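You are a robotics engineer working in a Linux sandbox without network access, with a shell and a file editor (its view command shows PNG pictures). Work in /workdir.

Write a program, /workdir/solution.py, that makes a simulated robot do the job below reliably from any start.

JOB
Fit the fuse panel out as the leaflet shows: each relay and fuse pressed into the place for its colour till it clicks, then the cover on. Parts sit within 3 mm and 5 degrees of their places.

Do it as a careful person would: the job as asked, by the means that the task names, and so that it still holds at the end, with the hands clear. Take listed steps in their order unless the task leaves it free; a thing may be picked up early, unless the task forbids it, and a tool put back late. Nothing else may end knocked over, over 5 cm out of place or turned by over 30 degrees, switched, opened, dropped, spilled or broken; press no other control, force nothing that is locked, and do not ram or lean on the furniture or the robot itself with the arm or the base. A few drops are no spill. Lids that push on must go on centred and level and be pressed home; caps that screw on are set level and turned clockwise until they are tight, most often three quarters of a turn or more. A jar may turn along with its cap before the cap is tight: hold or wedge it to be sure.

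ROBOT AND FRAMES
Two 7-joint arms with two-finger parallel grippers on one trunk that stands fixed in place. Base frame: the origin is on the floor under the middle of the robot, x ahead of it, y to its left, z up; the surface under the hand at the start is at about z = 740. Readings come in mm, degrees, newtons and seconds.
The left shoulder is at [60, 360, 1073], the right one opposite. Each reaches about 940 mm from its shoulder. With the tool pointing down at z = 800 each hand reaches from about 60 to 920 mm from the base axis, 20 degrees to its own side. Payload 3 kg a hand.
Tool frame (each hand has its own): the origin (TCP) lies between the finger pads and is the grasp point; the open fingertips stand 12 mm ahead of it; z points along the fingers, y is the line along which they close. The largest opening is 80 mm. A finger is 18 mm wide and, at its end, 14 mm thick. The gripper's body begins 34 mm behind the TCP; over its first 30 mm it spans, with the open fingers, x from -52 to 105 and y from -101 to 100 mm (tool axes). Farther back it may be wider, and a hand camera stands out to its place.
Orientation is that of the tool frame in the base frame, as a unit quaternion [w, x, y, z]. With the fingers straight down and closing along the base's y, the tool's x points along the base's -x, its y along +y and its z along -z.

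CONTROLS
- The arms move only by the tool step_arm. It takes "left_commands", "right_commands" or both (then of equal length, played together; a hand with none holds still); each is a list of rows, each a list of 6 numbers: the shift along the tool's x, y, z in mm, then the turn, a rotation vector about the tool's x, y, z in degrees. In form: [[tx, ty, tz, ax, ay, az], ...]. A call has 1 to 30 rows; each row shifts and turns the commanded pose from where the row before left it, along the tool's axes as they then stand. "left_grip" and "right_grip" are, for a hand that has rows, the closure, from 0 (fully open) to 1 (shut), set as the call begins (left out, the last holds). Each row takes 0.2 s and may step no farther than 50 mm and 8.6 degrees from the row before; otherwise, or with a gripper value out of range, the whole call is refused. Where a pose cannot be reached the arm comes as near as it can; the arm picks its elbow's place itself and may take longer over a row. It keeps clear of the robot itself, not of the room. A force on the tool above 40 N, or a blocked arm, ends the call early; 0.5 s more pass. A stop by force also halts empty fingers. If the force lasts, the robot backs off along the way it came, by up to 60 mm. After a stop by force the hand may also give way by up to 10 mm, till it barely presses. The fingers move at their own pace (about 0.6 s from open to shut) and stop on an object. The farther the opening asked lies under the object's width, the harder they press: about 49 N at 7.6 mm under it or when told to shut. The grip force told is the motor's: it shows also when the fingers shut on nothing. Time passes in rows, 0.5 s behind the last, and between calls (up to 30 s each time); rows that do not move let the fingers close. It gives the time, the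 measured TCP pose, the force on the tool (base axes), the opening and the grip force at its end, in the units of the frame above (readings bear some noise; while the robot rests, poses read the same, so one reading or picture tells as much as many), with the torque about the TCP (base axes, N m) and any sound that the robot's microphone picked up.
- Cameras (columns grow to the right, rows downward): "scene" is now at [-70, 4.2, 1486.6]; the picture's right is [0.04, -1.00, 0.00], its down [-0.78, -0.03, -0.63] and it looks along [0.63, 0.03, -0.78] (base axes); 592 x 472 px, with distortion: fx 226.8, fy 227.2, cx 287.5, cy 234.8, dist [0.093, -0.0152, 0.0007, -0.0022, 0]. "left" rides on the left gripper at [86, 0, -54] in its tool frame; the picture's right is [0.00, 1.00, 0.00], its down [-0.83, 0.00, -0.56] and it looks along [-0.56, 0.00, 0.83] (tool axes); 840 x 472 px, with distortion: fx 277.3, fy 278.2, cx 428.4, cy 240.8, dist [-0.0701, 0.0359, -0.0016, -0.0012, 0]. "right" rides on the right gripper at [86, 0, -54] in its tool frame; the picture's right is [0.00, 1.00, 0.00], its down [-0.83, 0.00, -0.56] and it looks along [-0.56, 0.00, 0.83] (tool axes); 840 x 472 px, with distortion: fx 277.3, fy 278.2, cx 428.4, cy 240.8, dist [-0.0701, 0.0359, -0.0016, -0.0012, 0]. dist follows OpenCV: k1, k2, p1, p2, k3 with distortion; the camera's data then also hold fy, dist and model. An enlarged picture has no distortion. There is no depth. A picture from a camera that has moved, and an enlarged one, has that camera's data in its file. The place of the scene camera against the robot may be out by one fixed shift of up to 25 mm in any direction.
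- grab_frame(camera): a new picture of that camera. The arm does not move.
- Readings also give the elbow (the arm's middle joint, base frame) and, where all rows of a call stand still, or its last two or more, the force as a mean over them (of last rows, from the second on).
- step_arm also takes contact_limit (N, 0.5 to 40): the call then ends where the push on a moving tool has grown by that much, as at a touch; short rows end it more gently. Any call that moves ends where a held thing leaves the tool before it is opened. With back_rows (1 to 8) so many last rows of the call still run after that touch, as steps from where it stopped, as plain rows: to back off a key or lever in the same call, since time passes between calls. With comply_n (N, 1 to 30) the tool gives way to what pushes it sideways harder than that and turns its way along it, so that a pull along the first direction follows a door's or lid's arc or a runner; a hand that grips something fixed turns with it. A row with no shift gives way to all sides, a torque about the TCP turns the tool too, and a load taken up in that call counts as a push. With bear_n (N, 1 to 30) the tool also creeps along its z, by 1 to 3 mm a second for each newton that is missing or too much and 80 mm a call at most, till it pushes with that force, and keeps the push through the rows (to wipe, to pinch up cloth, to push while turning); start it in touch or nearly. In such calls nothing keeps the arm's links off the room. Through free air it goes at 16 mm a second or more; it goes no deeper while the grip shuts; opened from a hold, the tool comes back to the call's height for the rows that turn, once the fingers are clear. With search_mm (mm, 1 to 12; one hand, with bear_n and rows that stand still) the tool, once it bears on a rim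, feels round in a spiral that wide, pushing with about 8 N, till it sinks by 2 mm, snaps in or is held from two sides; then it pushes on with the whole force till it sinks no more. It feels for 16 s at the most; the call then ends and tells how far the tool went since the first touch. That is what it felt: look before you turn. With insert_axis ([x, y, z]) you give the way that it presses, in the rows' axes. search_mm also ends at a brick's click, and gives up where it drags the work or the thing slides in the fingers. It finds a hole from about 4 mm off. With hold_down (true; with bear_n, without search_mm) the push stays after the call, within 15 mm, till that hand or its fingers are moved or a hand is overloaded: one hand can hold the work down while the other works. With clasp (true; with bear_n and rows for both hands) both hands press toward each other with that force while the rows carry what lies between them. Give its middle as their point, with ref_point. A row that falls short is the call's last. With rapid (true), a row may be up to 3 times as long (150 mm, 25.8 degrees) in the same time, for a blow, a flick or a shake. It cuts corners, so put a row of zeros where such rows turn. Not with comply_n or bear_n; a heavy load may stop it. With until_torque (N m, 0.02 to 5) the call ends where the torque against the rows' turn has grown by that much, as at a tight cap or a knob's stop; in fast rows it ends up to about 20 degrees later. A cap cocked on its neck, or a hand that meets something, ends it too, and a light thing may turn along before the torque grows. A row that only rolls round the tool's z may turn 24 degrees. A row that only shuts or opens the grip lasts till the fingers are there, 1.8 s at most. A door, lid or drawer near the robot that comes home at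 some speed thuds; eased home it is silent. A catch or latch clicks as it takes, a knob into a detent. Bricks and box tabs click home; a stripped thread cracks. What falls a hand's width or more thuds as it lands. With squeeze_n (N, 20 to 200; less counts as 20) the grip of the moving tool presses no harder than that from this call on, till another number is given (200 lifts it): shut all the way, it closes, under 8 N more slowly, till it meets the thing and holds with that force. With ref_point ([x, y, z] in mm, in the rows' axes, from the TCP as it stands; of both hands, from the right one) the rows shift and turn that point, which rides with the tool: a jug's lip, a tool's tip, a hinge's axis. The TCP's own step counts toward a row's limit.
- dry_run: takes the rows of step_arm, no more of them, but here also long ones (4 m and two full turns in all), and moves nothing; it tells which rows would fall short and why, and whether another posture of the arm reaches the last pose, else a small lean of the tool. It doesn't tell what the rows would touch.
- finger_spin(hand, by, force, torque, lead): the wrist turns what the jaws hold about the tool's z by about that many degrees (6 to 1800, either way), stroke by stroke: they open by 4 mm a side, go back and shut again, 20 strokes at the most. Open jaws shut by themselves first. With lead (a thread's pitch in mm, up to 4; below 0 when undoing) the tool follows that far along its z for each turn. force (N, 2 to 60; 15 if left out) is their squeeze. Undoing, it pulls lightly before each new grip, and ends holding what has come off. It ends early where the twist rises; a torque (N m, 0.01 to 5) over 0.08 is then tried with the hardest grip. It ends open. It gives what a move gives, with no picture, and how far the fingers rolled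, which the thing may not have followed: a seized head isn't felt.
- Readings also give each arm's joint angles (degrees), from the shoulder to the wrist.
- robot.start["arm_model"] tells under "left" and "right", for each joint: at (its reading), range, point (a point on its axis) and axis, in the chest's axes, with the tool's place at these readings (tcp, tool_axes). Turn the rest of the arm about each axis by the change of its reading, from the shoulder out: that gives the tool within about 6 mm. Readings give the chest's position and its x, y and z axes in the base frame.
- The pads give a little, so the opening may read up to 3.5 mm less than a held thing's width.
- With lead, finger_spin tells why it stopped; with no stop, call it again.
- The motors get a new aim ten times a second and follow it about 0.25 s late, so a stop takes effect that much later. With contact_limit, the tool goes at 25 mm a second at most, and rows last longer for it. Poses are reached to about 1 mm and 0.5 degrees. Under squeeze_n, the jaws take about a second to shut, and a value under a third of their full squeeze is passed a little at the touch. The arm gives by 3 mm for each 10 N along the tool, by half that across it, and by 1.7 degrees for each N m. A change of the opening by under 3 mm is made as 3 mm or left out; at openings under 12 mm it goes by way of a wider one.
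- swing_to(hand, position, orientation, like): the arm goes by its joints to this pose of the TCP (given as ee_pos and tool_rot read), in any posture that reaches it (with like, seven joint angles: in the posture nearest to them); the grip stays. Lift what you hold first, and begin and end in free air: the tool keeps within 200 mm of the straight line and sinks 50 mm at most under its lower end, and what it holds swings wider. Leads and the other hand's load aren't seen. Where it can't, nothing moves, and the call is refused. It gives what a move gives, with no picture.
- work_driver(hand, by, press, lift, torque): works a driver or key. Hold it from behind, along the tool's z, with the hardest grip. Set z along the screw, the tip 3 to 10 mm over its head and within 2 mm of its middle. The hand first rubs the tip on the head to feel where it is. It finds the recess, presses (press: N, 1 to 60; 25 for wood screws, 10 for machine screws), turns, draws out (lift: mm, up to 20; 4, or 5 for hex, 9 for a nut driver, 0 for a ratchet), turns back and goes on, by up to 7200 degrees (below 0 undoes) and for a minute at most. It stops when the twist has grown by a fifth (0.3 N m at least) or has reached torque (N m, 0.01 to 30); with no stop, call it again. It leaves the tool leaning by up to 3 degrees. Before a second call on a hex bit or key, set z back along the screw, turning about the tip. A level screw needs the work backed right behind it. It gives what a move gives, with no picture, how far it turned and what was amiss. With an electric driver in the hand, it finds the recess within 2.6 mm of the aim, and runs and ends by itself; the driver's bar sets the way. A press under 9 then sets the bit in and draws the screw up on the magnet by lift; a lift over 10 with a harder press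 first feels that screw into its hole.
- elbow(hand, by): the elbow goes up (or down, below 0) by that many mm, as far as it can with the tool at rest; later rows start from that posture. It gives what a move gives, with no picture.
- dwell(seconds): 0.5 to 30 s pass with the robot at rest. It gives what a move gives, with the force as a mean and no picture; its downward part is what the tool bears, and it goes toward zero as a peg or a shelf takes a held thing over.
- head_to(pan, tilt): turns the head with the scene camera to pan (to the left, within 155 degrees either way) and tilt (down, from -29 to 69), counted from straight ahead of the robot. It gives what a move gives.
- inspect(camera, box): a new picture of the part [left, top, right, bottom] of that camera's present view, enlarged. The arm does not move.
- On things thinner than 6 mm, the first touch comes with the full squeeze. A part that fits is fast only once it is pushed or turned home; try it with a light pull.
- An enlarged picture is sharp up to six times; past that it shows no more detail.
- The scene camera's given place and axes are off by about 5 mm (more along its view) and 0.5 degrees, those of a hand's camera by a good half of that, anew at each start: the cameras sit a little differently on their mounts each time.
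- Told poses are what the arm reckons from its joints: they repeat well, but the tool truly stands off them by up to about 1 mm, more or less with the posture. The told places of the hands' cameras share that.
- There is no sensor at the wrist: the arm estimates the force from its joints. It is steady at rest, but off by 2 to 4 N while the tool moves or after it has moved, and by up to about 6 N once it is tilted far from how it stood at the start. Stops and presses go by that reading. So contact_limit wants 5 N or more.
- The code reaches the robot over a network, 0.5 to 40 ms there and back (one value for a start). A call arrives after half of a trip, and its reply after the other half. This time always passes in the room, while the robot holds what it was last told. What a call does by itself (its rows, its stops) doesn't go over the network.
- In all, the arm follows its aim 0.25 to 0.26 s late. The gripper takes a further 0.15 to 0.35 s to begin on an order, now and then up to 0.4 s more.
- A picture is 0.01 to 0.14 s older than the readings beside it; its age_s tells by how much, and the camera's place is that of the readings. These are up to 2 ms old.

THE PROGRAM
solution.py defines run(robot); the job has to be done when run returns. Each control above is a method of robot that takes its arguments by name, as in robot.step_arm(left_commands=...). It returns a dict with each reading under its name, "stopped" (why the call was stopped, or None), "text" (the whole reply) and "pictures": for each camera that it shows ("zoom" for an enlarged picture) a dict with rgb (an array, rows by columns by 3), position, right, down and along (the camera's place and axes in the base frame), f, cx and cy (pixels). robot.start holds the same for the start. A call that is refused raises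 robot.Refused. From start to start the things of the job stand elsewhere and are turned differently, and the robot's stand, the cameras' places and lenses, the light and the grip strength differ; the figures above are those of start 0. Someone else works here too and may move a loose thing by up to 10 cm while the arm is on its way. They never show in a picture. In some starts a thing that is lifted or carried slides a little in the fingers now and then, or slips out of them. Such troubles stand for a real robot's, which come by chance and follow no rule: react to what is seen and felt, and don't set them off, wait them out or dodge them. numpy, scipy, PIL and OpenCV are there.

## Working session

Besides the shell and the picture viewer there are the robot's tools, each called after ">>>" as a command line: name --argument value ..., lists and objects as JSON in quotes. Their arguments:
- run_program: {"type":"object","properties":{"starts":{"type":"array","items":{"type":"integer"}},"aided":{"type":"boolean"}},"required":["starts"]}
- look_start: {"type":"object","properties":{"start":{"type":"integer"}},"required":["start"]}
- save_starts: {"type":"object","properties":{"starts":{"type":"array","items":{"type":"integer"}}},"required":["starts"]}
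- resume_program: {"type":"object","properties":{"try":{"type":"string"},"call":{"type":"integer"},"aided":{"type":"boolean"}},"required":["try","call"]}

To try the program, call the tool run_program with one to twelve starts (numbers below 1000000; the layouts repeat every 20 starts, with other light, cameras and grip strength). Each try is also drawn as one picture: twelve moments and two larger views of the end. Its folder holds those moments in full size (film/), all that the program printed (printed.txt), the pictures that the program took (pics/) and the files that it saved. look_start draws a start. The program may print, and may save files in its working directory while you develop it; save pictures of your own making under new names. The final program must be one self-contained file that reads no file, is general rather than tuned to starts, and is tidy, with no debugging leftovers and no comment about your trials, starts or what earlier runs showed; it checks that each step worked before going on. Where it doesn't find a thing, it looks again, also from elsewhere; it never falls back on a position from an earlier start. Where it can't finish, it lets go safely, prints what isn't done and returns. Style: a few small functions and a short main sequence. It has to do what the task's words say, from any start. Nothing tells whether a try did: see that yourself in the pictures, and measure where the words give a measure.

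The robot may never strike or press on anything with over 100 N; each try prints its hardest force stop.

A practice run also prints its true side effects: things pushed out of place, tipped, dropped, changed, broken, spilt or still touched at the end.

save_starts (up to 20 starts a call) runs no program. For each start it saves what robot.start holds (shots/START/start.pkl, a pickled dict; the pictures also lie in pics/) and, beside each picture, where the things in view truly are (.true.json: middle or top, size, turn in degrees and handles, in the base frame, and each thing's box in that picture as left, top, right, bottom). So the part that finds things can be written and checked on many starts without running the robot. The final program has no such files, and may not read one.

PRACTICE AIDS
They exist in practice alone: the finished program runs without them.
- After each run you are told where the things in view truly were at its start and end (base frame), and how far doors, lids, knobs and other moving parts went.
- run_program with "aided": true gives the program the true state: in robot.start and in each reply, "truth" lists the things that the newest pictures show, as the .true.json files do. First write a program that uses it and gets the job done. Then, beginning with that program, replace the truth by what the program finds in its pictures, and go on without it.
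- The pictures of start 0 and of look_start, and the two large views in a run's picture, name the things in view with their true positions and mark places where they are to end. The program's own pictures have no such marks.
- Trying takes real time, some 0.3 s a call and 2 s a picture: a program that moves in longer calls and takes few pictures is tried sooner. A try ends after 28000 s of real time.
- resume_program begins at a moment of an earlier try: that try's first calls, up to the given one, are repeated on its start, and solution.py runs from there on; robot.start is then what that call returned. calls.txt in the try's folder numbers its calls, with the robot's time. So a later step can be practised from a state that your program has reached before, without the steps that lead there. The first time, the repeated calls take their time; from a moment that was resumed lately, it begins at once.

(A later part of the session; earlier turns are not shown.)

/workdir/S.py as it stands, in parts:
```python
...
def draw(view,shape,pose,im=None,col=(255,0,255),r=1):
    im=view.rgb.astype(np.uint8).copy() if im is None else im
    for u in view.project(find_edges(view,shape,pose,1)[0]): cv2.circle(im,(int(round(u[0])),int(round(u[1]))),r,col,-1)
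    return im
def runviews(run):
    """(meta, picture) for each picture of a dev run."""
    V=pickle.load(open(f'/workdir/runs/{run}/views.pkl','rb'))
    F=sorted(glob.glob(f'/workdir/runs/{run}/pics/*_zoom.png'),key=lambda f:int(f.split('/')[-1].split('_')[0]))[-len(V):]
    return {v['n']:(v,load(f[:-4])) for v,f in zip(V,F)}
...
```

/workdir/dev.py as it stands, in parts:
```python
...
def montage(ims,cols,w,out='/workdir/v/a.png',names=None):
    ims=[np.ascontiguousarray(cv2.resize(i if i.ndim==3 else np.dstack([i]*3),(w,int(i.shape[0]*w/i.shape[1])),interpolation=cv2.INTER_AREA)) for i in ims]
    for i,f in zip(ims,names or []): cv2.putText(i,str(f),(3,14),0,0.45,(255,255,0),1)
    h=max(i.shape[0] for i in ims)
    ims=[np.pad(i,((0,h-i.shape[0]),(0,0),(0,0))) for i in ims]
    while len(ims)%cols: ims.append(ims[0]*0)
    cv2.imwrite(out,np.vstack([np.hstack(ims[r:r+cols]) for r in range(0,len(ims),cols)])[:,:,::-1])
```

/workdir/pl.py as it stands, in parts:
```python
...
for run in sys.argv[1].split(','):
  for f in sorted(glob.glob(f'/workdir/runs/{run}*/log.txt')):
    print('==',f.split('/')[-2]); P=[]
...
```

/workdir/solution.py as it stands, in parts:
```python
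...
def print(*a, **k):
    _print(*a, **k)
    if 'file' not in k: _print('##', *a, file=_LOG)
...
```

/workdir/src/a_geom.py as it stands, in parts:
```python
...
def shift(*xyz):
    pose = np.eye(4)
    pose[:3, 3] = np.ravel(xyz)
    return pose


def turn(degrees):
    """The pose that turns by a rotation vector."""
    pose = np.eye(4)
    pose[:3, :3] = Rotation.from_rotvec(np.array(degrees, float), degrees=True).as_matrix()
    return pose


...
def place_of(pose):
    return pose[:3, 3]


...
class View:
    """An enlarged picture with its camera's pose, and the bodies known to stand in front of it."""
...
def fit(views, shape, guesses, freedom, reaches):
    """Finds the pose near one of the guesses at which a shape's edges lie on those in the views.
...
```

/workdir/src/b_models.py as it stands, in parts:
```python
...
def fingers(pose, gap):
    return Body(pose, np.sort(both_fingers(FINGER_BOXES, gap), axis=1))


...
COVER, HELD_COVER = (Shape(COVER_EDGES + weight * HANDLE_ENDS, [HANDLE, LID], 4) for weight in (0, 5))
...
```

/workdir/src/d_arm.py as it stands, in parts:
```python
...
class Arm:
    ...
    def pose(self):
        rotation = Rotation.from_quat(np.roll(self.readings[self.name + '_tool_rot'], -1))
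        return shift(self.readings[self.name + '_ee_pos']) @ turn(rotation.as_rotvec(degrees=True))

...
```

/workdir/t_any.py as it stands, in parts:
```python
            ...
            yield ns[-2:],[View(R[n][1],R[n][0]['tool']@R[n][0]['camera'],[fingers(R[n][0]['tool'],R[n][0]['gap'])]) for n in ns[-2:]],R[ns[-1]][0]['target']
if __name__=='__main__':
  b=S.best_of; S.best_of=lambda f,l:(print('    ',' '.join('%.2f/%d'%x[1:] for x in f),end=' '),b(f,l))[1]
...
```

>>> run_program --starts '[13,14,15,16,17,18,19]'

```text
start 13: the program ran to its end; ended at 1259 s after 818 calls; force stops 2, the hardest at 48 N; side effects: none; picture: runs/026_start13/film.png
truly, at the start (base frame, mm): fuse panel cover middle [777.0, -424.0, 768.0], turned 12.0 degrees; green blade fuse middle [790.0, -23.0, 744.0], turned 143.0 degrees; red blade fuse middle [444.0, 125.0, 744.0], turned -114.0 degrees; yellow blade fuse middle [490.0, 209.0, 744.0], turned -36.0 degrees; blue blade fuse middle [673.0, 455.0, 744.0], turned 77.0 degrees; yellow blade fuse middle [641.0, 83.0, 748.0], turned 81.0 degrees; orange blade fuse middle [743.0, -108.0, 744.0], turned -24.0 degrees; green blade fuse middle [718.0, 294.0, 744.0], turned 141.0 degrees; white plug-in relay middle [800.0, -177.0, 751.0], turned -49.0 degrees; purple plug-in relay middle [426.0, -444.0, 751.0], turned -5.0 degrees; purple plug-in relay middle [447.0, -215.0, 751.0], turned 86.0 degrees; teal plug-in relay middle [759.0, -255.0, 751.0], turned 103.0 degrees; relay strip middle [585.0, -335.0, 749.0], turned -90.0 degrees; fuse strip middle [615.0, 255.0, 749.0], turned -90.0 degrees
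truly, at the end (base frame, mm): fuse panel cover middle [625.0, -50.0, 792.0], turned 90.0 degrees; green blade fuse middle [603.0, -137.0, 775.0], turned 90.0 degrees; red blade fuse middle [602.0, 8.0, 775.0], turned 90.0 degrees; yellow blade fuse middle [603.0, -21.0, 775.0], turned 90.0 degrees; blue blade fuse middle [603.0, -50.0, 775.0], turned 90.0 degrees; yellow blade fuse middle [603.0, -79.0, 775.0], turned 90.0 degrees; orange blade fuse middle [602.0, -108.0, 775.0], turned -90.0 degrees; green blade fuse middle [602.0, 37.0, 775.0], turned 90.0 degrees; white plug-in relay middle [653.0, 25.0, 779.0], turned -90.0 degrees; purple plug-in relay middle [653.0, -75.0, 778.0], turned 90.0 degrees; purple plug-in relay middle [653.0, -25.0, 778.0], turned -90.0 degrees; teal plug-in relay middle [653.0, -125.0, 778.0], turned -90.0 degrees; relay strip middle [585.0, -335.0, 749.0], turned -90.0 degrees; fuse strip middle [615.0, 255.0, 749.0], turned -90.0 degrees
Setback: the fingers closed on 0.0 mm instead of 28 mm.
Setback: the right arm was stopped: stopped in row 16 (right hand): the held thing left the tool; the commanded pose is now the measured one.
Setback: the left arm fell short of its aim.
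Setback: the left arm fell short of its aim.
Setback: the left arm fell short of its aim.
Setback: the left arm fell short of its aim.
Setback: the left arm fell short of its aim.
Setback: the left arm fell short of its aim.
Setback: the right arm was stopped: stopped in row 6 (right hand): the held thing left the tool; the commanded pose is now the measured one.

start 14: the program ran to its end; ended at 744 s after 558 calls; force stops 6, the hardest at 64 N; side effects: none; picture: runs/026_start14/film.png
truly, at the start (base frame, mm): fuse panel cover middle [714.0, -238.0, 768.0], turned 95.0 degrees; green blade fuse middle [691.0, 241.0, 744.0], turned -22.0 degrees; red blade fuse middle [491.0, 549.0, 744.0], turned 117.0 degrees; yellow blade fuse middle [649.0, 110.0, 744.0], turned -94.0 degrees; blue blade fuse middle [360.0, 209.0, 744.0], turned 108.0 degrees; yellow blade fuse middle [467.0, 328.0, 744.0], turned 120.0 degrees; orange blade fuse middle [710.0, 36.0, 744.0], turned 107.0 degrees; green blade fuse middle [442.0, 49.0, 744.0], turned -88.0 degrees; white plug-in relay middle [658.0, -35.0, 751.0], turned 173.0 degrees; purple plug-in relay middle [571.0, -320.0, 751.0], turned -65.0 degrees; purple plug-in relay middle [412.0, 140.0, 751.0], turned 48.0 degrees; teal plug-in relay middle [704.0, 138.0, 751.0], turned 140.0 degrees; relay strip middle [535.0, -185.0, 749.0], turned -90.0 degrees; fuse strip middle [565.0, 405.0, 749.0], turned -90.0 degrees; leaflet middle [856.0, 140.0, 873.0], turned -87.0 degrees
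truly, at the end (base frame, mm): fuse panel cover middle [575.0, 99.0, 792.0], turned 90.0 degrees; green blade fuse middle [553.0, 13.0, 775.0], turned 90.0 degrees; red blade fuse middle [553.0, 158.0, 775.0], turned 90.0 degrees; yellow blade fuse middle [553.0, 71.0, 775.0], turned 90.0 degrees; blue blade fuse middle [553.0, 100.0, 775.0], turned 90.0 degrees; yellow blade fuse middle [553.0, 129.0, 775.0], turned 90.0 degrees; orange blade fuse middle [553.0, 42.0, 775.0], turned 90.0 degrees; green blade fuse middle [553.0, 187.0, 775.0], turned -90.0 degrees; white plug-in relay middle [603.0, 175.0, 778.0], turned -90.0 degrees; purple plug-in relay middle [603.0, 75.0, 779.0], turned -90.0 degrees; purple plug-in relay middle [603.0, 125.0, 778.0], turned 90.0 degrees; teal plug-in relay middle [603.0, 25.0, 778.0], turned 90.0 degrees; fuse strip middle [565.0, 405.0, 749.0], turned -90.0 degrees; relay strip middle [535.0, -185.0, 749.0], turned -90.0 degrees

start 15: the program ran to its end; ended at 800 s after 610 calls; force stops 6, the hardest at 71 N; side effects: none; picture: runs/026_start15/film.png
truly, at the start (base frame, mm): fuse panel cover middle [863.0, -382.0, 768.0], turned 24.0 degrees; green blade fuse middle [771.0, 256.0, 744.0], turned 98.0 degrees; red blade fuse middle [598.0, 109.0, 744.0], turned 171.0 degrees; yellow blade fuse middle [780.0, -50.0, 744.0], turned 108.0 degrees; blue blade fuse middle [527.0, 179.0, 744.0], turned -121.0 degrees; yellow blade fuse middle [435.0, 11.0, 744.0], turned -105.0 degrees; orange blade fuse middle [587.0, 418.0, 744.0], turned 161.0 degrees; green blade fuse middle [545.0, 281.0, 744.0], turned -46.0 degrees; white plug-in relay middle [494.0, -426.0, 751.0], turned -113.0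 degrees; purple plug-in relay middle [508.0, -109.0, 751.0], turned -153.0 degrees; purple plug-in relay middle [581.0, -472.0, 751.0], turned 5.0 degrees; teal plug-in relay middle [422.0, -227.0, 751.0], turned 22.0 degrees; relay strip middle [635.0, -335.0, 749.0], turned -90.0 degrees; fuse strip middle [665.0, 255.0, 749.0], turned -90.0 degrees
truly, at the end (base frame, mm): fuse panel cover middle [675.0, -50.0, 792.0], turned 90.0 degrees; green blade fuse middle [653.0, -137.0, 775.0], turned 90.0 degrees; red blade fuse middle [653.0, 8.0, 775.0], turned 90.0 degrees; yellow blade fuse middle [653.0, -21.0, 775.0], turned -90.0 degrees; blue blade fuse middle [653.0, -50.0, 775.0], turned 90.0 degrees; yellow blade fuse middle [653.0, -79.0, 775.0], turned -90.0 degrees; orange blade fuse middle [653.0, -108.0, 775.0], turned 90.0 degrees; green blade fuse middle [653.0, 37.0, 775.0], turned 90.0 degrees; white plug-in relay middle [703.0, 25.0, 778.0], turned -90.0 degrees; purple plug-in relay middle [702.0, -75.0, 778.0], turned -90.0 degrees; purple plug-in relay middle [703.0, -25.0, 778.0], turned -90.0 degrees; teal plug-in relay middle [703.0, -125.0, 779.0], turned 90.0 degrees; relay strip middle [635.0, -335.0, 749.0], turned -90.0 degrees; fuse strip middle [665.0, 255.0, 749.0], turned -90.0 degrees
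Setback: the fingers closed on 0.0 mm instead of 28 mm.

start 16: the program ran to its end; ended at 709 s after 543 calls; force stops 6, the hardest at 48 N; side effects: none; picture: runs/026_start16/film.png
truly, at the start (base frame, mm): fuse panel cover middle [727.0, -343.0, 768.0], turned -113.0 degrees; green blade fuse middle [492.0, 16.0, 744.0], turned 100.0 degrees; red blade fuse middle [427.0, 97.0, 744.0], turned 30.0 degrees; yellow blade fuse middle [486.0, 149.0, 744.0], turned 37.0 degrees; blue blade fuse middle [441.0, -79.0, 744.0], turned 116.0 degrees; yellow blade fuse middle [617.0, 435.0, 744.0], turned 173.0 degrees; orange blade fuse middle [678.0, 303.0, 744.0], turned -46.0 degrees; green blade fuse middle [650.0, 225.0, 744.0], turned -142.0 degrees; white plug-in relay middle [586.0, -287.0, 751.0], turned -178.0 degrees; purple plug-in relay middle [457.0, -172.0, 751.0], turned 15.0 degrees; purple plug-in relay middle [679.0, 30.0, 751.0], turned -179.0 degrees; teal plug-in relay middle [416.0, -429.0, 751.0], turned 78.0 degrees; fuse strip middle [565.0, 255.0, 749.0], turned -90.0 degrees; relay strip middle [535.0, -335.0, 749.0], turned -90.0 degrees; leaflet middle [840.0, 41.0, 873.0], turned -89.0 degrees
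truly, at the end (base frame, mm): fuse panel cover middle [575.0, -50.0, 792.0], turned -90.0 degrees; green blade fuse middle [553.0, -137.0, 775.0], turned 90.0 degrees; red blade fuse middle [553.0, 8.0, 775.0], turned 90.0 degrees; yellow blade fuse middle [552.0, -21.0, 775.0], turned 90.0 degrees; blue blade fuse middle [553.0, -50.0, 775.0], turned -90.0 degrees; yellow blade fuse middle [553.0, -79.0, 775.0], turned 90.0 degrees; orange blade fuse middle [553.0, -108.0, 775.0], turned 90.0 degrees; green blade fuse middle [553.0, 37.0, 775.0], turned 90.0 degrees; white plug-in relay middle [603.0, 25.0, 778.0], turned -90.0 degrees; purple plug-in relay middle [603.0, -75.0, 778.0], turned -90.0 degrees; purple plug-in relay middle [603.0, -25.0, 779.0], turned 90.0 degrees; teal plug-in relay middle [603.0, -125.0, 778.0], turned -90.0 degrees; relay strip middle [535.0, -335.0, 749.0], turned -90.0 degrees; fuse strip middle [565.0, 255.0, 749.0], turned -90.0 degrees

start 17: the program ran to its end; ended at 746 s after 551 calls; force stops 3, the hardest at 73 N; side effects: none; picture: runs/026_start17/film.png
truly, at the start (base frame, mm): fuse panel cover middle [728.0, -393.0, 768.0], turned -86.0 degrees; green blade fuse middle [467.0, 71.0, 744.0], turned -150.0 degrees; red blade fuse middle [750.0, -47.0, 744.0], turned -93.0 degrees; yellow blade fuse middle [763.0, -112.0, 744.0], turned 174.0 degrees; blue blade fuse middle [477.0, -1.0, 744.0], turned -160.0 degrees; yellow blade fuse middle [709.0, 107.0, 744.0], turned 85.0 degrees; orange blade fuse middle [673.0, 381.0, 744.0], turned 50.0 degrees; green blade fuse middle [797.0, 200.0, 744.0], turned -142.0 degrees; white plug-in relay middle [631.0, -428.0, 751.0], turned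 -105.0 degrees; purple plug-in relay middle [483.0, -513.0, 751.0], turned -107.0 degrees; purple plug-in relay middle [754.0, -183.0, 751.0], turned 117.0 degrees; teal plug-in relay middle [471.0, -78.0, 751.0], turned -52.0 degrees; relay strip middle [585.0, -385.0, 749.0], turned -90.0 degrees; fuse strip middle [615.0, 205.0, 749.0], turned -90.0 degrees
truly, at the end (base frame, mm): fuse panel cover middle [625.0, -100.0, 792.0], turned -90.0 degrees; green blade fuse middle [603.0, -13.0, 775.0], turned 90.0 degrees; red blade fuse middle [603.0, -42.0, 775.0], turned -90.0 degrees; yellow blade fuse middle [603.0, -129.0, 775.0], turned -90.0 degrees; blue blade fuse middle [603.0, -100.0, 775.0], turned -90.0 degrees; yellow blade fuse middle [603.0, -71.0, 775.0], turned 90.0 degrees; orange blade fuse middle [603.0, -158.0, 775.0], turned 90.0 degrees; green blade fuse middle [602.0, -187.0, 775.0], turned 90.0 degrees; white plug-in relay middle [653.0, -25.0, 779.0], turned -90.0 degrees; purple plug-in relay middle [653.0, -125.0, 778.0], turned -90.0 degrees; purple plug-in relay middle [653.0, -75.0, 778.0], turned -90.0 degrees; teal plug-in relay middle [653.0, -175.0, 778.0], turned 90.0 degrees; relay strip middle [585.0, -385.0, 749.0], turned -90.0 degrees; fuse strip middle [615.0, 205.0, 749.0], turned -90.0 degrees

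start 18: the program ran to its end; ended at 787 s after 559 calls; force stops 2, the hardest at 42 N; side effects: none; picture: runs/026_start18/film.png
truly, at the start (base frame, mm): fuse panel cover middle [811.0, -332.0, 768.0], turned -84.0 degrees; green blade fuse middle [814.0, 336.0, 744.0], turned 142.0 degrees; red blade fuse middle [706.0, 443.0, 744.0], turned 86.0 degrees; yellow blade fuse middle [547.0, 17.0, 744.0], turned 162.0 degrees; blue blade fuse middle [637.0, 31.0, 744.0], turned -14.0 degrees; yellow blade fuse middle [735.0, 117.0, 744.0], turned 104.0 degrees; orange blade fuse middle [881.0, 208.0, 744.0], turned -126.0 degrees; green blade fuse middle [607.0, 123.0, 744.0], turned -45.0 degrees; white plug-in relay middle [599.0, -324.0, 751.0], turned -74.0 degrees; purple plug-in relay middle [597.0, -169.0, 751.0], turned -47.0 degrees; purple plug-in relay middle [613.0, -387.0, 751.0], turned 104.0 degrees; teal plug-in relay middle [588.0, -74.0, 751.0], turned 81.0 degrees; relay strip middle [685.0, -335.0, 749.0], turned -90.0 degrees; fuse strip middle [715.0, 255.0, 749.0], turned -90.0 degrees
truly, at the end (base frame, mm): fuse panel cover middle [725.0, -50.0, 792.0], turned -90.0 degrees; green blade fuse middle [703.0, 37.0, 775.0], turned 90.0 degrees; red blade fuse middle [703.0, 8.0, 775.0], turned 90.0 degrees; yellow blade fuse middle [703.0, -21.0, 775.0], turned 90.0 degrees; blue blade fuse middle [702.0, -50.0, 775.0], turned 90.0 degrees; yellow blade fuse middle [702.0, -79.0, 775.0], turned 90.0 degrees; orange blade fuse middle [702.0, -108.0, 775.0], turned 90.0 degrees; green blade fuse middle [703.0, -137.0, 775.0], turned 90.0 degrees; white plug-in relay middle [754.0, 25.0, 778.0], turned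 -90.0 degrees; purple plug-in relay middle [753.0, -75.0, 779.0], turned 90.0 degrees; purple plug-in relay middle [753.0, -25.0, 778.0], turned 90.0 degrees; teal plug-in relay middle [753.0, -125.0, 778.0], turned 90.0 degrees; relay strip middle [685.0, -335.0, 749.0], turned -90.0 degrees

start 19: the program ran to its end; ended at 494 s after 350 calls; force stops 0; side effects: panel relay2 on the floor; picture: runs/026_start19/film.png
truly, at the start (base frame, mm): fuse panel cover middle [881.0, -333.0, 768.0], turned -94.0 degrees; green blade fuse middle [806.0, 144.0, 744.0], turned -30.0 degrees; red blade fuse middle [593.0, 309.0, 744.0], turned -165.0 degrees; yellow blade fuse middle [719.0, 323.0, 744.0], turned -171.0 degrees; blue blade fuse middle [798.0, 228.0, 744.0], turned -146.0 degrees; yellow blade fuse middle [647.0, 464.0, 744.0], turned 28.0 degrees; orange blade fuse middle [560.0, 154.0, 744.0], turned -20.0 degrees; green blade fuse middle [651.0, 381.0, 744.0], turned 161.0 degrees; white plug-in relay middle [591.0, 7.0, 751.0], turned 135.0 degrees; purple plug-in relay middle [740.0, -143.0, 751.0], turned -30.0 degrees; purple plug-in relay middle [835.0, -131.0, 751.0], turned -53.0 degrees; teal plug-in relay middle [480.0, -88.0, 751.0], turned -144.0 degrees; relay strip middle [685.0, -235.0, 749.0], turned -90.0 degrees; fuse strip middle [766.0, 395.0, 749.0], turned -86.0 degrees
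truly, at the end (base frame, mm): fuse panel cover middle [881.0, -333.0, 768.0], turned -94.0 degrees; green blade fuse middle [806.0, 144.0, 744.0], turned -30.0 degrees; red blade fuse middle [593.0, 309.0, 744.0], turned -165.0 degrees; yellow blade fuse middle [719.0, 323.0, 744.0], turned -171.0 degrees; blue blade fuse middle [798.0, 228.0, 744.0], turned -146.0 degrees; yellow blade fuse middle [647.0, 464.0, 744.0], turned 28.0 degrees; orange blade fuse middle [560.0, 154.0, 744.0], turned -20.0 degrees; green blade fuse middle [651.0, 381.0, 744.0], turned 161.0 degrees; white plug-in relay middle [753.0, 125.0, 779.0], turned -90.0 degrees; purple plug-in relay middle [753.0, 75.0, 778.0], turned -90.0 degrees; purple plug-in relay middle [253.0, 127.0, 18.0], turned -122.0 degrees; teal plug-in relay middle [480.0, -88.0, 751.0], turned -144.0 degrees
Setback: the right arm was stopped: stopped in row 10 (right hand): the held thing left the tool; the commanded pose is now the measured one.
Setback: no purple part could be taken up.
Setback: no purple part could be taken up.
Setback: no purple part could be taken up.
Setback: no purple part could be taken up.
Setback: no purple part could be taken up.
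Setback: no purple part could be taken up.
Setback: no purple part could be taken up.
Setback: no purple part could be taken up.
Setback: no purple part could be taken up.
Setback: no purple part could be taken up.
Setback: no purple part could be taken up.
Setback: no purple part could be taken up.
Setback: no purple part could be taken up.
Setback: no purple part could be taken up.
Setback: no purple part could be taken up.
Not fitted: purple relay, teal relay, green fuse, red fuse, yellow fuse, blue fuse, yellow fuse, orange fuse, green fuse, the cover.
```

```bash
cd /workdir && cat > ev.py <<'EOF'
import sys,re,glob
# events of runs: python ev.py 025 [context]
def short(l):
    l=re.sub(r"q \[[^]]*\]","",l); l=re.sub(r"; the commanded pose[^'\"\[]*","",l); l=re.sub(r"['\"]stopped in row.*","",l); l=re.sub(r"stopped in row (\d+) \((\w+) hand\):",r"STOP\1",l)
    l=l.replace('the force on the tool','force').replace('stops so far: ','n').replace('the hardest at ','').replace('step_ ','')
    return re.sub(r'\s+',' ',l)[:210]
if __name__=='__main__':
  for run in sys.argv[1].split(','):
    for f in sorted(glob.glob(f'/workdir/runs/{run}*/log.txt')):
        print('==',f.split('/')[-2]); L=open(f).read().split('\n')
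        for i,l in enumerate(L):
            if l.startswith('##'): print(l[:100])
            elif 'stopped in row' in l and 'as was asked' not in l and 'it sank' not in l: print(short(l))
            elif 'thud' in l: print('THUD',short(l))
EOF
python ev.py 025
```

```text
== 025_start10
106 t132 left=1 -> [603.1, 75.3, 799.3] F [-2.2, -0.5, 4.7] gap 21.0 STOP1 force passed its limit at 40 N (the readings are from after the stop)['n1, 40 N', 
202 t247 right=1 -> [602.1, -25.2, 795.4] F [-1.9, -4.3, 3.6] gap 21.2 STOP1 force passed its limit at 43 N (the readings are from after the stop)['heard: snap', 'n2, 43 N', 
## Setback: the fuse has slid too far to be pressed in.
== 025_start11
339 t464 left=1 -> [553.1, -20.9, 791.8] F [0.6, -0.4, 2.9] gap 7.9 STOP1 force passed its limit at 56 N (the readings are from after the stop)['heard: snap', 'n1, 56 N', 
## Setback: the fingers met something on the way down.
## Setback: the fingers met something on the way down.
## Setback: the fingers met something on the way down.
## Setback: what was taken up is not in the fingers as it should be.
== 025_start12
## Setback: the fingers closed on 0.0 mm instead of 29 mm.
532 t746 left=17 -> [672.6, 93.5, 876.4] F [1.2, 0.8, -0.1] gap 0.0 STOP4 the held thing left the tool[
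## Setback: the left arm was stopped: stopped in row 4 (left hand): the held thing left the tool; th
== 025_start7
120 t169 left=1 -> [653.6, -24.7, 798.8] F [-3.7, 3.9, 7.7] gap 21.0 STOP1 force passed its limit at 41 N (the readings are from after the stop)['n1, 41 N', 
## Setback: the fingers closed on 0.0 mm instead of 28 mm.
239 t318 left=1 -> [653.4, -124.8, 798.3] F [-5.0, 2.2, 6.8] gap 21.1 STOP1 force passed its limit at 47 N (the readings are from after the stop)['n2, 47 N', 
249 t325 left=1 -> [653.0, -124.6, 797.5] F [-4.9, 1.9, 4.4] gap 21.1 STOP1 force passed its limit at 41 N (the readings are from after the stop)['n3, 47 N', 
320 t420 right=1 -> [602.2, 36.9, 790.6] F [-0.5, -0.7, 1.1] gap 8.2 STOP1 force passed its limit at 56 N (the readings are from after the stop)['heard: snap', 'n4, 56 N', 
== 025_start8
73 t109 left=1 -> [653.6, 175.2, 797.6] F [-2.3, 1.4, 5.1] gap 21.1 STOP1 force passed its limit at 40 N (the readings are from after the stop)['n1, 40 N', 
127 t168 left=1 -> [653.8, 125.3, 798.1] F [-2.4, 0.1, 3.3] gap 21.1 STOP1 force passed its limit at 45 N (the readings are from after the stop)['n2, 45 N', 
227 t302 left=1 -> [654.0, 25.2, 799.3] F [-1.3, 0.2, 4.4] gap 21.1 STOP1 force passed its limit at 41 N (the readings are from after the stop)['n3, 45 N', 
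235 t308 left=1 -> [653.4, 25.3, 799.0] F [-1.3, 0.5, 4.9] gap 21.1 STOP1 force passed its limit at 43 N (the readings are from after the stop)['n4, 45 N', 
245 t315 left=1 -> [653.0, 25.4, 798.3] F [-2.2, -0.5, 4.3] gap 21.1 STOP1 force passed its limit at 44 N (the readings are from after the stop)['n5, 45 N', 
296 t373 right=1 -> [603.2, 187.6, 792.5] F [-4.7, -5.3, 5.4] gap 7.8 STOP1 force passed its limit at 45 N (the readings are from after the stop)['heard: snap', 'n6, 45 N', 
431 t555 right=1 -> [603.9, 99.9, 791.5] F [-0.3, -1.8, 3.0] gap 8.1 STOP1 force passed its limit at 62 N (the readings are from after the stop)['heard: snap', 'n7, 62 N', 
== 025_start9
114 t168 left=1 -> [653.7, 74.9, 799.1] F [-2.7, 1.4, 4.7] gap 21.0 STOP1 force passed its limit at 45 N (the readings are from after the stop)['n1, 45 N', 
121 t174 left=1 -> [653.5, 74.9, 798.8] F [-1.8, 0.9, 3.6] gap 21.0 STOP1 force passed its limit at 42 N (the readings are from after the stop)['n2, 45 N', 
128 t179 left=1 -> [653.0, 74.8, 798.4] F [-3.1, 1.1, 5.4] gap 21.0 STOP1 force passed its limit at 44 N (the readings are from after the stop)['n3, 45 N', 
136 t185 left=1 -> [652.7, 74.8, 797.4] F [-3.3, 3.5, 6.3] gap 21.0 STOP1 force passed its limit at 40 N (the readings are from after the stop)['n4, 45 N', 
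## Setback: the fingers closed on 0.0 mm instead of 29 mm.
```

```bash
cd /workdir && python ev.py 026 | grep -v "no purple" | grep -v -E "limit at 4[0-9] N" | cut -c1-170; python - <<'EOF'
import glob,re
from ev import short
for f in sorted(glob.glob('/workdir/runs/02[3456]*/log.txt')):
    L=open(f).read().split('\n')
    for i,l in enumerate(L):
        if 'held thing left' in l and not l.startswith('##'):
            print('==',f.split('/')[-2])
            g=[x for x in L[:i] if 'choose_grasp' in x][-1]; print(g)
            for x in [x for x in L[:i+1] if re.match(r'\d+ t',x)][-3:]: print('  ',short(x)[:130], 'THUD' if 'thud' in x else '')
            nx=[x for x in L[i:] if 'find_parts' in x]
            pv=[x for x in L[:i] if 'find_parts' in x]
            if nx:
                A=re.findall(r'(\w+)\[([^]]*)\]',nx[0]); B=re.findall(r'(\w+)\[([^]]*)\]',pv[-1])
                import numpy as np
                P=lambda s:np.array(s.split(),float)
                print('   new:',[(c,s) for c,s in A if all(np.linalg.norm(P(s)-P(t))>8 for _,t in B)])
EOF
```

```text
== 026_start13
## Setback: the fingers closed on 0.0 mm instead of 28 mm.
114 t175 right=17 -> [430.2, -54.9, 890.8] F [-0.7, 1.4, 0.5] gap 0.0 STOP16 the held thing left the tool['heard: thud', 
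## Setback: the right arm was stopped: stopped in row 16 (right hand): the held thing left the tool;
## Setback: the left arm fell short of its aim.
## Setback: the left arm fell short of its aim.
## Setback: the left arm fell short of its aim.
## Setback: the left arm fell short of its aim.
## Setback: the left arm fell short of its aim.
## Setback: the left arm fell short of its aim.
772 t1175 right=6 -> [777.4, -424.8, 863.9] F [0.6, 0.5, 1.6] gap 0.0 STOP6 the held thing left the tool['n2, 48 N', 
## Setback: the right arm was stopped: stopped in row 6 (right hand): the held thing left the tool; 
== 026_start14
319 t405 right=1 -> [552.1, 128.6, 791.3] F [-1.6, -0.7, 1.8] gap 7.8 STOP1 force passed its limit at 56 N (the readings are from after the stop)['heard: snap', 'n5, 56 N
423 t546 left=1 left_grip=1.0 -> [709.9, 36.2, 758.7] F [1.0, -0.9, 2.9] gap 20.3 STOP1 the held thing left the tool['n5, 56 N', 
472 t609 right=1 -> [553.3, 41.4, 791.9] F [-1.9, -1.4, 1.6] gap 7.8 STOP1 force passed its limit at 64 N (the readings are from after the stop)['heard: snap', 'n6, 64 N'
== 026_start15
## Setback: the fingers closed on 0.0 mm instead of 28 mm.
349 t444 right=1 -> [652.2, 7.5, 791.9] F [-2.3, -0.5, 5.4] gap 8.1 STOP1 force passed its limit at 58 N (the readings are from after the stop)['heard: snap', 'n3, 58 N',
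361 t466 right=1 right_grip=1.0 -> [785.7, -49.1, 758.0] F [2.4, 0.1, 0.4] gap 21.0 STOP1 the held thing left the tool['n3, 58 N', 
449 t582 right=1 -> [653.6, -50.5, 791.5] F [-2.5, -0.6, 1.6] gap 8.1 STOP1 force passed its limit at 71 N (the readings are from after the stop)['heard: snap', 'n5, 71 N
532 t689 right=1 -> [653.1, -108.6, 792.0] F [0.6, 0.0, 1.5] gap 8.1 STOP1 force passed its limit at 69 N (the readings are from after the stop)['heard: snap', 'n6, 71 N'
== 026_start16
== 026_start17
414 t561 left=1 -> [603.8, -129.3, 791.9] F [-1.2, 2.5, 4.3] gap 8.0 STOP1 force passed its limit at 73 N (the readings are from after the stop)['heard: snap', 'n2, 73 N'
== 026_start18
== 026_start19
84 t128 right=14 -> [422.7, -70.2, 892.0] F [1.2, -1.2, 0.4] gap 0.0 STOP10 the held thing left the tool['heard: thud', 
## Setback: the right arm was stopped: stopped in row 10 (right hand): the held thing left the tool;
THUD 85 t129 left=1 -> [400.2, 470.2, 1010.4] F [0.7, -1.3, 0.9] gap 27.3 ['heard: thud']
## Not fitted: purple relay, teal relay, green fuse, red fuse, yellow fuse, blue fuse, yellow fuse, 
== 023_start2
   > choose_grasp ('right', np.float64(8.7), np.float64(34.0), np.float64(46.0), array([ 786.05, -158.4 ,  753.54]), False) 0.3s
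   225 t290 right=1 right_grip=1.0 -> [785.4, -158.7, 753.2] F [2.9, -1.1, 1.3] gap 32.8 ['n1, 40 N'] 
   226 t291 right=2 -> [785.2, -158.7, 782.7] F [2.3, 0.2, -0.6] gap 32.8 ['n1, 40 N'] 
   227 t292 right=30 -> [784.9, -158.9, 790.1] F [1.0, 0.5, -1.5] gap 0.0 STOP1 the held thing left the tool['n1, 40 N',  
   new: [('green', ' 791. -157.  745.')]
== 023_start2
   > choose_grasp ('right', np.float64(9.9), np.float64(34.0), np.float64(46.0), array([ 791.89, -152.49,  753.48]), False) 0.3s
   247 t329 right=1 right_grip=1.0 -> [792.1, -152.4, 753.6] F [1.3, -1.3, 1.8] gap 32.8 ['n1, 40 N'] 
   248 t330 right=2 -> [791.6, -152.4, 782.9] F [1.6, -0.3, 0.1] gap 32.8 ['n1, 40 N'] 
   249 t336 right=30 -> [499.2, -146.4, 890.6] F [0.9, 0.8, 0.6] gap 14.8 STOP30 the held thing left the tool['heard: thud', 'n1, 40  THUD
   new: [('green', ' 513. -110.  745.')]
== 024_start3
   > choose_grasp pass right cost 0.0 w 28.0 op 40.0 [ 452.72 -139.75  760.4 ] lean 0 0.1s
   41 t72 right=1 right_grip=1.0 -> [452.4, -139.9, 760.3] F [-1.0, -0.5, 0.7] gap 27.2  
   42 t73 right=3 -> [452.2, -140.2, 790.1] F [0.0, 0.1, -1.7] gap 27.2  
   43 t76 right=18 -> [438.5, -61.7, 890.1] F [0.0, 0.6, 1.6] gap 0.0 STOP13 the held thing left the tool['heard: thud',  THUD
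   new: [('white', '384.  30. 754.')]
== 025_start12
   > choose_grasp move left cost 18.0 w 34.0 op 46.0 [672.95  93.52 754.28] lean 1 0.4s
   530 t743 left=1 left_grip=1.0 -> [673.2, 93.3, 753.6] F [0.7, 1.6, 0.1] gap 32.8  
   531 t744 left=3 -> [672.9, 93.8, 783.4] F [1.1, 1.6, -0.8] gap 32.8  
   532 t746 left=17 -> [672.6, 93.5, 876.4] F [1.2, 0.8, -0.1] gap 0.0 STOP4 the held thing left the tool[ 
   new: [('green', '533. 104. 745.')]
== 026_start13
   > choose_grasp pass right cost 0.0 w 28.0 op 40.0 [ 428.6  -444.48  760.66] lean 0 0.1s
   112 t170 right=1 right_grip=1.0 -> [428.2, -444.7, 760.6] F [0.0, 0.6, 1.4] gap 27.2  
   113 t171 right=3 -> [427.6, -444.5, 790.6] F [0.3, 0.6, -0.2] gap 27.2  
   114 t175 right=17 -> [430.2, -54.9, 890.8] F [-0.7, 1.4, 0.5] gap 0.0 STOP16 the held thing left the tool['heard: thud',  THUD
   new: [('blue', '671. 447. 745.'), ('purple', '526.  23. 754.')]
== 026_start13
   > choose_grasp pass left cost 0.0 w 29.0 op 41.0 [452.05 140.67 755.85] lean 0 0.1s
   770 t1172 right=5 contact_limit=12 -> [778.2, -424.7, 793.7] F [1.1, 1.0, 2.4] gap 25.6 ['n2, 48 N'] 
   771 t1173 right=1 right_grip=1.0 -> [778.2, -424.6, 793.7] F [0.9, 1.1, 2.5] gap 13.8 ['n2, 48 N'] 
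   772 t1175 right=6 -> [777.4, -424.8, 863.9] F [0.6, 0.5, 1.6] gap 0.0 STOP6 the held thing left the tool['n2, 48 N',  
   new: []
== 026_start14
   > choose_grasp move left cost 21.4 w 34.0 op 46.0 [709.53  35.18 757.29] lean 11 0.4s
   421 t543 left=3 left_grip=0.42 -> [713.5, 36.3, 779.3] F [1.4, 0.4, -1.2] gap 46.1 ['n5, 56 N'] 
   422 t544 left=5 contact_limit=12 -> [710.0, 36.1, 757.5] F [0.1, -0.4, 0.1] gap 46.1 ['n5, 56 N'] 
   423 t546 left=1 left_grip=1.0 -> [709.9, 36.2, 758.7] F [1.0, -0.9, 2.9] gap 20.3 STOP1 the held thing left the tool['n5, 56 N',  
== 026_start15
   > choose_grasp move right cost 24.3 w 34.0 op 46.0 [786.31 -48.5  757.92] lean 11 0.2s
   359 t463 right=3 right_grip=0.43 -> [782.1, -49.1, 779.8] F [1.6, -1.5, 1.0] gap 45.9 ['n3, 58 N'] 
   360 t465 right=5 contact_limit=12 -> [786.2, -47.8, 757.8] F [1.1, -1.1, 0.8] gap 45.9 ['n3, 58 N'] 
   361 t466 right=1 right_grip=1.0 -> [785.7, -49.1, 758.0] F [2.4, 0.1, 0.4] gap 21.0 STOP1 the held thing left the tool['n3, 58 N', 
== 026_start19
   > choose_grasp pass right cost 0.0 w 28.0 op 40.0 [ 413.57 -143.92  760.41] lean 0 0.1s
   82 t125 right=1 right_grip=1.0 -> [413.5, -143.7, 760.7] F [1.1, 1.1, 3.3] gap 27.3  
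   83 t126 right=3 -> [413.3, -143.3, 791.2] F [1.8, 0.5, 0.6] gap 27.1  
   84 t128 right=14 -> [422.7, -70.2, 892.0] F [1.2, -1.2, 0.4] gap 0.0 STOP10 the held thing left the tool['heard: thud',  THUD
   new: []
```

```bash
cd /workdir && cat > ctx.py <<'EOF'
import sys,glob,re
from ev import short
# python ctx.py run pattern before after [which]
f=glob.glob(f'/workdir/runs/{sys.argv[1]}/log.txt')[0]; L=open(f).read().split('\n')
I=[i for i,l in enumerate(L) if re.search(sys.argv[2],l)]
if len(sys.argv)>5: I=[I[int(k)] for k in sys.argv[5].split(',')]
for i in I:
    for l in L[max(0,i-int(sys.argv[3])):i+int(sys.argv[4])+1]:
        q=re.search(r"q \[[^]]*\]",l)
        print(re.sub(r"\['n\d.*","",short(l))[:170], q.group(0) if q and 'Q' in sys.argv[2] else '')
    print('--')
EOF
python ctx.py 026_start13 'Q|## Setback: the left arm fell' 12 0 0,5; python ctx.py 025_start11 '## Setback' 9 0 0,2,3; python ctx.py 025_start10 '## Setback' 16 0
```

```text
177 inspect {'camera': 'left', 'box': [227, 144, 462, 276]}  
 > best_of 0.42/60 0.25/25 0.73/236 0.68/137 [526.87 22.48 752.97] 0.0s 
 > choose_grasp move left cost 12.2 w 28.0 op 40.0 [526.86 22.5 763.05] lean 11 0.1s 
178 t262 left=2 left_grip=0.5 -> [513.5, 17.0, 836.4] F [-0.2, 0.8, 0.3] gap 40.0  q [26, 24, 11, 126, -31, 28, 87]
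179 t263 left=3 left_grip=0.5 -> [523.1, 21.0, 784.6] F [-0.4, -0.2, 0.8] gap 40.0  q [26, 32, 9, 122, -37, 24, 91]
180 t265 left=5 contact_limit=12 -> [526.5, 22.3, 762.5] F [0.5, -0.6, 0.7] gap 40.0  q [28, 36, 7, 121, -38, 22, 92]
181 t266 left=1 left_grip=1.0 -> [526.5, 22.2, 762.5] F [0.1, 0.1, 1.5] gap 27.2  q [28, 36, 7, 121, -38, 22, 92]
182 t267 left=3 -> [526.2, 23.0, 792.5] F [0.5, -0.1, -0.2] gap 27.2  q [26, 31, 9, 122, -36, 25, 90]
183 t274 left=30 -> [384.4, 119.9, 890.1] F [0.0, -0.7, 1.3] gap 27.2  q [18, -3, 16, 152, -158, 10, 30]
184 t276 left=11 -> [348.3, 144.3, 856.3] F [0.0, -0.4, 1.5] gap 27.2  q [103, -14, -73, 166, -164, 33, -23]
185 t277 left=3 -> [348.3, 144.5, 856.3] F [-0.3, -0.5, 1.4] gap 27.2  q [103, -14, -73, 166, -164, 33, -23]
186 t278 left=3 -> [348.3, 144.5, 856.3] F [-0.2, -0.6, 1.3] gap 27.2  q [103, -14, -73, 166, -164, 33, -23]
## Setback: the left arm fell short of its aim. 
--
348 inspect {'camera': 'left', 'box': [214, 145, 450, 277]}  
 > best_of 0.42/60 0.23/21 0.75/249 0.70/143 [530.02 23.95 753.14] 0.0s 
 > choose_grasp move left cost 12.2 w 28.0 op 40.0 [530.01 23.98 763.22] lean 11 0.1s 
349 t583 left=2 left_grip=0.5 -> [516.5, 18.0, 836.3] F [0.3, -0.6, -0.6] gap 40.0  q [19, 26, 18, 125, -36, 30, 91]
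350 t584 left=3 left_grip=0.5 -> [526.1, 22.7, 784.1] F [1.3, -0.9, -0.3] gap 40.0  q [22, 33, 13, 122, -40, 26, 94]
351 t585 left=5 contact_limit=12 -> [529.2, 24.3, 762.6] F [0.2, 0.8, 1.1] gap 40.0  q [23, 36, 11, 120, -42, 24, 95]
352 t587 left=1 left_grip=1.0 -> [529.8, 24.4, 762.6] F [-0.1, -1.1, -0.1] gap 27.2  q [23, 36, 11, 120, -42, 24, 95]
353 t588 left=3 -> [530.0, 25.0, 792.7] F [-0.1, -0.6, 0.5] gap 27.2  q [21, 32, 13, 122, -39, 26, 93]
354 t595 left=30 -> [385.0, 120.4, 890.4] F [0.2, -1.4, 0.9] gap 27.2  q [10, -3, 25, 152, -158, 10, 30]
355 t597 left=11 -> [347.2, 145.0, 855.9] F [0.8, -1.8, 2.4] gap 27.2  q [102, -13, -72, 167, -163, 33, -22]
356 t598 left=3 -> [347.1, 145.0, 854.8] F [1.0, -0.4, 1.6] gap 27.2  q [104, -13, -74, 167, -163, 34, -23]
357 t599 left=3 -> [347.0, 145.0, 854.8] F [0.9, -0.4, 1.4] gap 27.2  q [104, -13, -74, 167, -163, 34, -23]
## Setback: the left arm fell short of its aim. 
--
 > best_of 0.72/115 [576.21 -46.64 804.59] 0.0s 
 check [ 0.35 3.4 -6.54] 1.659826692829791 
553 t777 right=12 right_grip=0.25 -> [574.7, -45.2, 900.1] F [-0.3, -0.6, -0.6] gap 60.1  
554 t778 right=1 right_grip=0.25 -> [572.5, -47.9, 899.5] F [0.5, -0.5, -0.8] gap 60.1  
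555 t779 right=1 right_grip=0.25 -> [573.7, -47.0, 900.6] F [0.6, -0.8, -0.8] gap 60.1  
556 inspect {'camera': 'right', 'box': [117, 46, 736, 394]}  
 > best_of 0.58/60 [576.89 -42.22 805.2 ] 0.0s 
557 t780 right=4 right_grip=0.67 -> [576.1, -42.5, 832.5] F [0.0, 0.3, 1.0] gap 25.9  
558 t782 right=5 contact_limit=12 -> [576.7, -41.6, 815.9] F [0.1, -0.4, 1.5] gap 25.9 STOP5 force changed by as much as was asked's line, as far along as the tool got  
## Setback: the fingers met something on the way down. 
--
628 inspect {'camera': 'right', 'box': [229, 70, 625, 292]}  
629 t890 right=11 -> [400.4, -469.5, 1009.9] F [0.8, 0.6, -2.0] gap 79.9  
 > best_of 0.69/106 [576.43 -46.48 805.08] 0.0s 
 check [ 0.57 3.56 -6.04] 1.76757210998219 
630 t894 right=12 right_grip=0.25 -> [574.5, -45.3, 900.5] F [0.0, 0.1, -1.6] gap 60.1  
631 inspect {'camera': 'right', 'box': [116, 44, 738, 394]}  
 > best_of 0.62/69 [576.99 -42.35 805.37] 0.0s 
632 t895 right=4 right_grip=0.67 -> [577.1, -41.4, 832.9] F [0.7, 1.3, -0.3] gap 25.9  
633 t897 right=5 contact_limit=12 -> [577.1, -41.6, 815.9] F [0.1, 0.2, -0.4] gap 25.9 STOP5 force changed by as much as was asked's line, as far along as the tool got  
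## Setback: the fingers met something on the way down. 
--
657 inspect {'camera': 'right', 'box': [117, 46, 737, 394]}  
 > best_of 0.61/66 [575.59 -41.9 804.75] 0.0s 
658 t935 right=4 right_grip=0.67 -> [575.5, -41.5, 832.7] F [-0.8, -0.1, 0.6] gap 25.9  
659 t936 right=5 contact_limit=12 -> [575.9, -41.7, 815.8] F [-3.2, -3.2, 11.0] gap 26.3  
660 t937 right=1 right_grip=1.0 -> [575.5, -40.9, 815.8] F [-4.5, -0.4, 9.1] gap 13.7  
661 t939 right=6 -> [575.4, -41.8, 881.0] F [2.0, 1.5, -4.3] gap 13.7  
662 t941 right=5 -> [576.6, -49.3, 862.5] F [0.7, 1.9, -1.6] gap 13.7  
663 inspect {'camera': 'right', 'box': [16, 12, 834, 472]}  
664 inspect {'camera': 'right', 'box': [260, 237, 590, 423]}  
## Setback: what was taken up is not in the fingers as it should be. 
--
396 t515 left=1 left_grip=1.0 -> [435.7, 139.5, 755.1] F [-1.6, 0.2, 0.7] gap 27.8  
397 t516 left=3 -> [435.6, 139.1, 784.8] F [-1.2, -0.2, -1.7] gap 27.8  
398 t520 left=19 -> [429.1, 12.4, 892.3] F [1.1, 2.1, -0.2] gap 27.8  
399 inspect {'camera': 'left', 'box': [297, 280, 566, 431]}  
400 t524 right=10 right_grip=0.72 -> [428.9, -59.9, 947.5] F [-0.7, -1.0, -1.9] gap 21.8  
401 t525 right=3 right_grip=0.72 -> [429.0, -24.8, 914.1] F [-0.6, 2.8, -0.1] gap 21.8  
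402 t526 right=5 contact_limit=12 -> [428.5, -9.4, 899.5] F [-2.3, 0.8, -0.9] gap 21.8  
403 t527 right=1 right_grip=1.0 -> [428.6, -9.5, 899.4] F [-2.5, -0.1, -1.2] gap 8.0  
404 t528 left=1 left_grip=0.47 -> [429.2, 12.5, 892.4] F [0.4, 1.9, 0.2] gap 42.8  
405 t530 left=2 -> [429.8, 47.9, 927.5] F [1.1, 0.5, -1.8] gap 42.8  
406 t533 left=13 -> [398.9, 470.9, 1009.8] F [-1.9, -2.0, -0.3] gap 42.8  
407 t535 right=10 -> [552.2, 20.5, 817.8] F [-0.2, -0.4, 0.7] gap 8.0  
408 inspect {'camera': 'right', 'box': [316, 264, 567, 404]}  
409 inspect {'camera': 'right', 'box': [230, 198, 652, 435]}  
 > best_of 0.81/162 [-23.44 29.31 41.6 ] 0.0s 
 held [ 1.27 -0.28 8.85] [ 0.26 -3.94 -0.5 ] seat [ 1.45 0.12 -1.01] 
## Setback: the fuse has slid too far to be pressed in. 
--
```

```bash
cd /workdir && grep -h -E "^   (check|cover)" runs/02[56]*/log.txt | sed -E 's/ +/ /g' | cut -c1-60 | paste - - | head -30; python ctx.py 025_start11 '^   check' 16 0 0; tail -12 runs/025_start11/log.txt | cut -c1-100
```

```text
 cover [-2.34 -0.19 7.4 ] [ 0.59 1.28 -0.75]	 check [ 0.2 0.15 -1.16] 0.40746397799780565
 cover [ 0.1 -0.04 5.38] [ 0.02 1.19 -0.45]	 check [ 0.62 3.39 -6.64] 1.6999822344998736
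 cover [ 2.52 -0.85 10.71] [ 1.14 5.85 -6.41]	 check [ 0.35 3.4 -6.54] 1.659826692829791
 check [-0.25 3.45 -6.75] 1.5488837826974475	 cover [ 1.84 -0.79 10.05] [ 0.98 5.6 -5.93]
 check [ 0.42 3.73 -6.29] 1.5700062510309836	 check [ 0.57 3.56 -6.04] 1.76757210998219
 check [-0.47 3.3 -6.7 ] 1.5873899196386407	 check [-1.07 -0.08 -0.19] 0.5296561349085726
 cover [-2.69 -0.12 12.32] [0.57 1.16 0.09]	 check [-0.16 1.34 0.18] 0.24190041585356997
 cover [ 0.52 -0.14 9.77] [ 0.57 1.11 -0.25]	 check [0.46 0.26 1.4 ] 0.13044569329554442
 cover [-0.67 0. 4.92] [ 0.59 -0.02 0.47]	 check [ 0.51 -1.14 0.17] 0.7218429394494751
 cover [-0.9 0.16 6.59] [-0.49 0.71 -0.57]	 check [-0.21 0.52 1.31] 0.4513903327196413
 cover [0.4 0.02 6.01] [ 0.49 0.19 -0.35]	 check [0.08 0.61 0.57] 0.5964260991533819
 cover [-0.99 0.01 6.1 ] [-0.86 0.54 -0.52]	 check [-0.62 -1.64 -0.68] 0.5974739902408324
 cover [ 2.71 -0.04 14.74] [ 0.46 1.87 -0.41]	 check [2.03 0.54 0.49] 0.4976330179806813
 cover [-0.55 0.18 6.31] [ 0.54 0.54 -0.4 ]	 check [ 0.43 0.18 -0.22] 0.4445737949457814
 cover [-0.47 -0.07 4.93] [ 0.23 0.06 -0.72]	 check [0.79 1.45 0.41] 0.39282983248992553
 cover [-1.31 0.25 6.58] [0.02 1.19 0.1 ]	 check [-0.23 0.01 1.22] 0.806981932990697
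514 t712 right=1 bear_n=25 search_mm=4 -> [575.6, -48.3, 816.5] F [1.9, -9.6, 5.4] gap 13.7 ['the right tool went since the first touch: [-0.3, 0.5, -0.9]', 'n1, 56 N'] 
515 t713 right=3 -> [575.7, -48.3, 816.4] F [-6.1, -14.9, 26.3] gap 13.7  
516 t714 right=1 -> [575.6, -48.3, 816.4] F [1.0, -10.1, 6.7] gap 13.7  
 cover [ 0.1 -0.04 5.38] [ 0.02 1.19 -0.45] 
517 t715 right=1 right_grip=0.67 -> [575.4, -48.3, 816.5] F [0.1, 0.3, 0.3] gap 26.6  
518 t716 right=2 -> [573.1, -43.9, 863.5] F [-1.0, 1.3, -1.3] gap 26.6  
519 t717 right=1 -> [576.7, -48.0, 867.2] F [-0.8, 1.7, 0.1] gap 26.6  
520 t718 right=2 -> [576.7, -48.2, 889.9] F [-0.7, -0.1, 0.5] gap 26.6  
521 t722 right=12 -> [401.5, -469.5, 1012.1] F [1.6, -0.1, -1.9] gap 26.6  
522 t723 right=1 -> [399.0, -470.1, 1009.7] F [2.5, -0.8, -1.0] gap 26.6  
523 t726 right=11 right_grip=0.0 -> [634.5, -49.1, 935.1] F [-0.1, -1.6, 0.4] gap 79.6  
524 t726 right=1 right_grip=0.0 -> [635.6, -50.2, 933.3] F [-0.2, -2.4, 0.5] gap 79.6  
525 inspect {'camera': 'right', 'box': [228, 69, 623, 291]}  
526 t730 right=11 -> [400.4, -470.5, 1006.5] F [1.1, 0.3, -1.3] gap 79.6  
527 t731 right=1 -> [400.9, -469.8, 1010.8] F [1.3, -1.0, -1.4] gap 79.6  
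 > best_of 0.66/98 [576.48 -46.65 804.49] 0.0s 
 check [ 0.62 3.39 -6.64] 1.6999822344998736 
--
682 t966 step_ right=8 -> [401.3, -470.4, 1009.9] F [-0.5, 1.5, 1.1] gap 79.6 q [-22, -29, 4, 157, 2
   > best_of 0.95/114 [754.36 -33.2  743.48] 0.0s
   > best_of 0.01/0 None 0.0s
   > find_parts  0.4s
683 t970 step_ right=11 right_grip=0.0 -> [635.3, -49.2, 930.6] F [-0.6, -0.5, -1.3] gap 79.6 q [8, 
684 t971 step_ right=1 right_grip=0.0 -> [634.5, -50.7, 933.9] F [-0.1, -0.8, -1.1] gap 79.6 q [8, 4
685 inspect {'camera': 'right', 'box': [231, 72, 624, 293]} 
686 t975 step_ right=11 -> [399.8, -470.0, 1011.0] F [-0.3, -0.1, 0.2] gap 79.6 q [-23, -30, 6, 157,
   > best_of 0.62/80 [574.79 -50.13 810.93] 0.0s
   check [-1.07 -0.08 -0.19] 0.5296561349085726
687 t976 step_ left=1 -> [399.8, 470.4, 1010.3] F [0.6, -0.8, 0.1] gap 79.9 q [-24, -30, 6, 158, 4, 
688 t977 step_ right=1 -> [399.5, -470.9, 1009.9] F [-0.6, 1.2, -0.6] gap 79.6 q [-24, -30, 6, 158, 
```

```bash
cd /workdir && cat > t_cc.py <<'EOF'
from S import *
import sys
R=runviews('025_start11'); ims=[]
seat=shift(575.8,-50,811.3)@turn(90*Z)
for n in (525,556):
    m,p=R[n]; v=View(p,m['tool']@m['camera'],[fingers(m['tool'],m['gap'])])
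    for g in (seat,shift(0.6,3.4,-6.6)@seat):
        f=fit([v],COVER,[g],[1,1,1,1,1,1],[1.5,1,1]); print(n,f.score,place_of(f.pose))
    ims.append(draw(v,COVER,seat,r=1))
montage(ims,2,640)
EOF
python t_cc.py
```

```text
525 0.5598280311200804 [575.74 -49.73 810.61]
525 0.6402968828725946 [576.5  -46.64 804.49]
556 0.379910444916208 [575.57 -49.6  811.01]
556 0.468994979960701 [576.84 -46.58 804.09]
```

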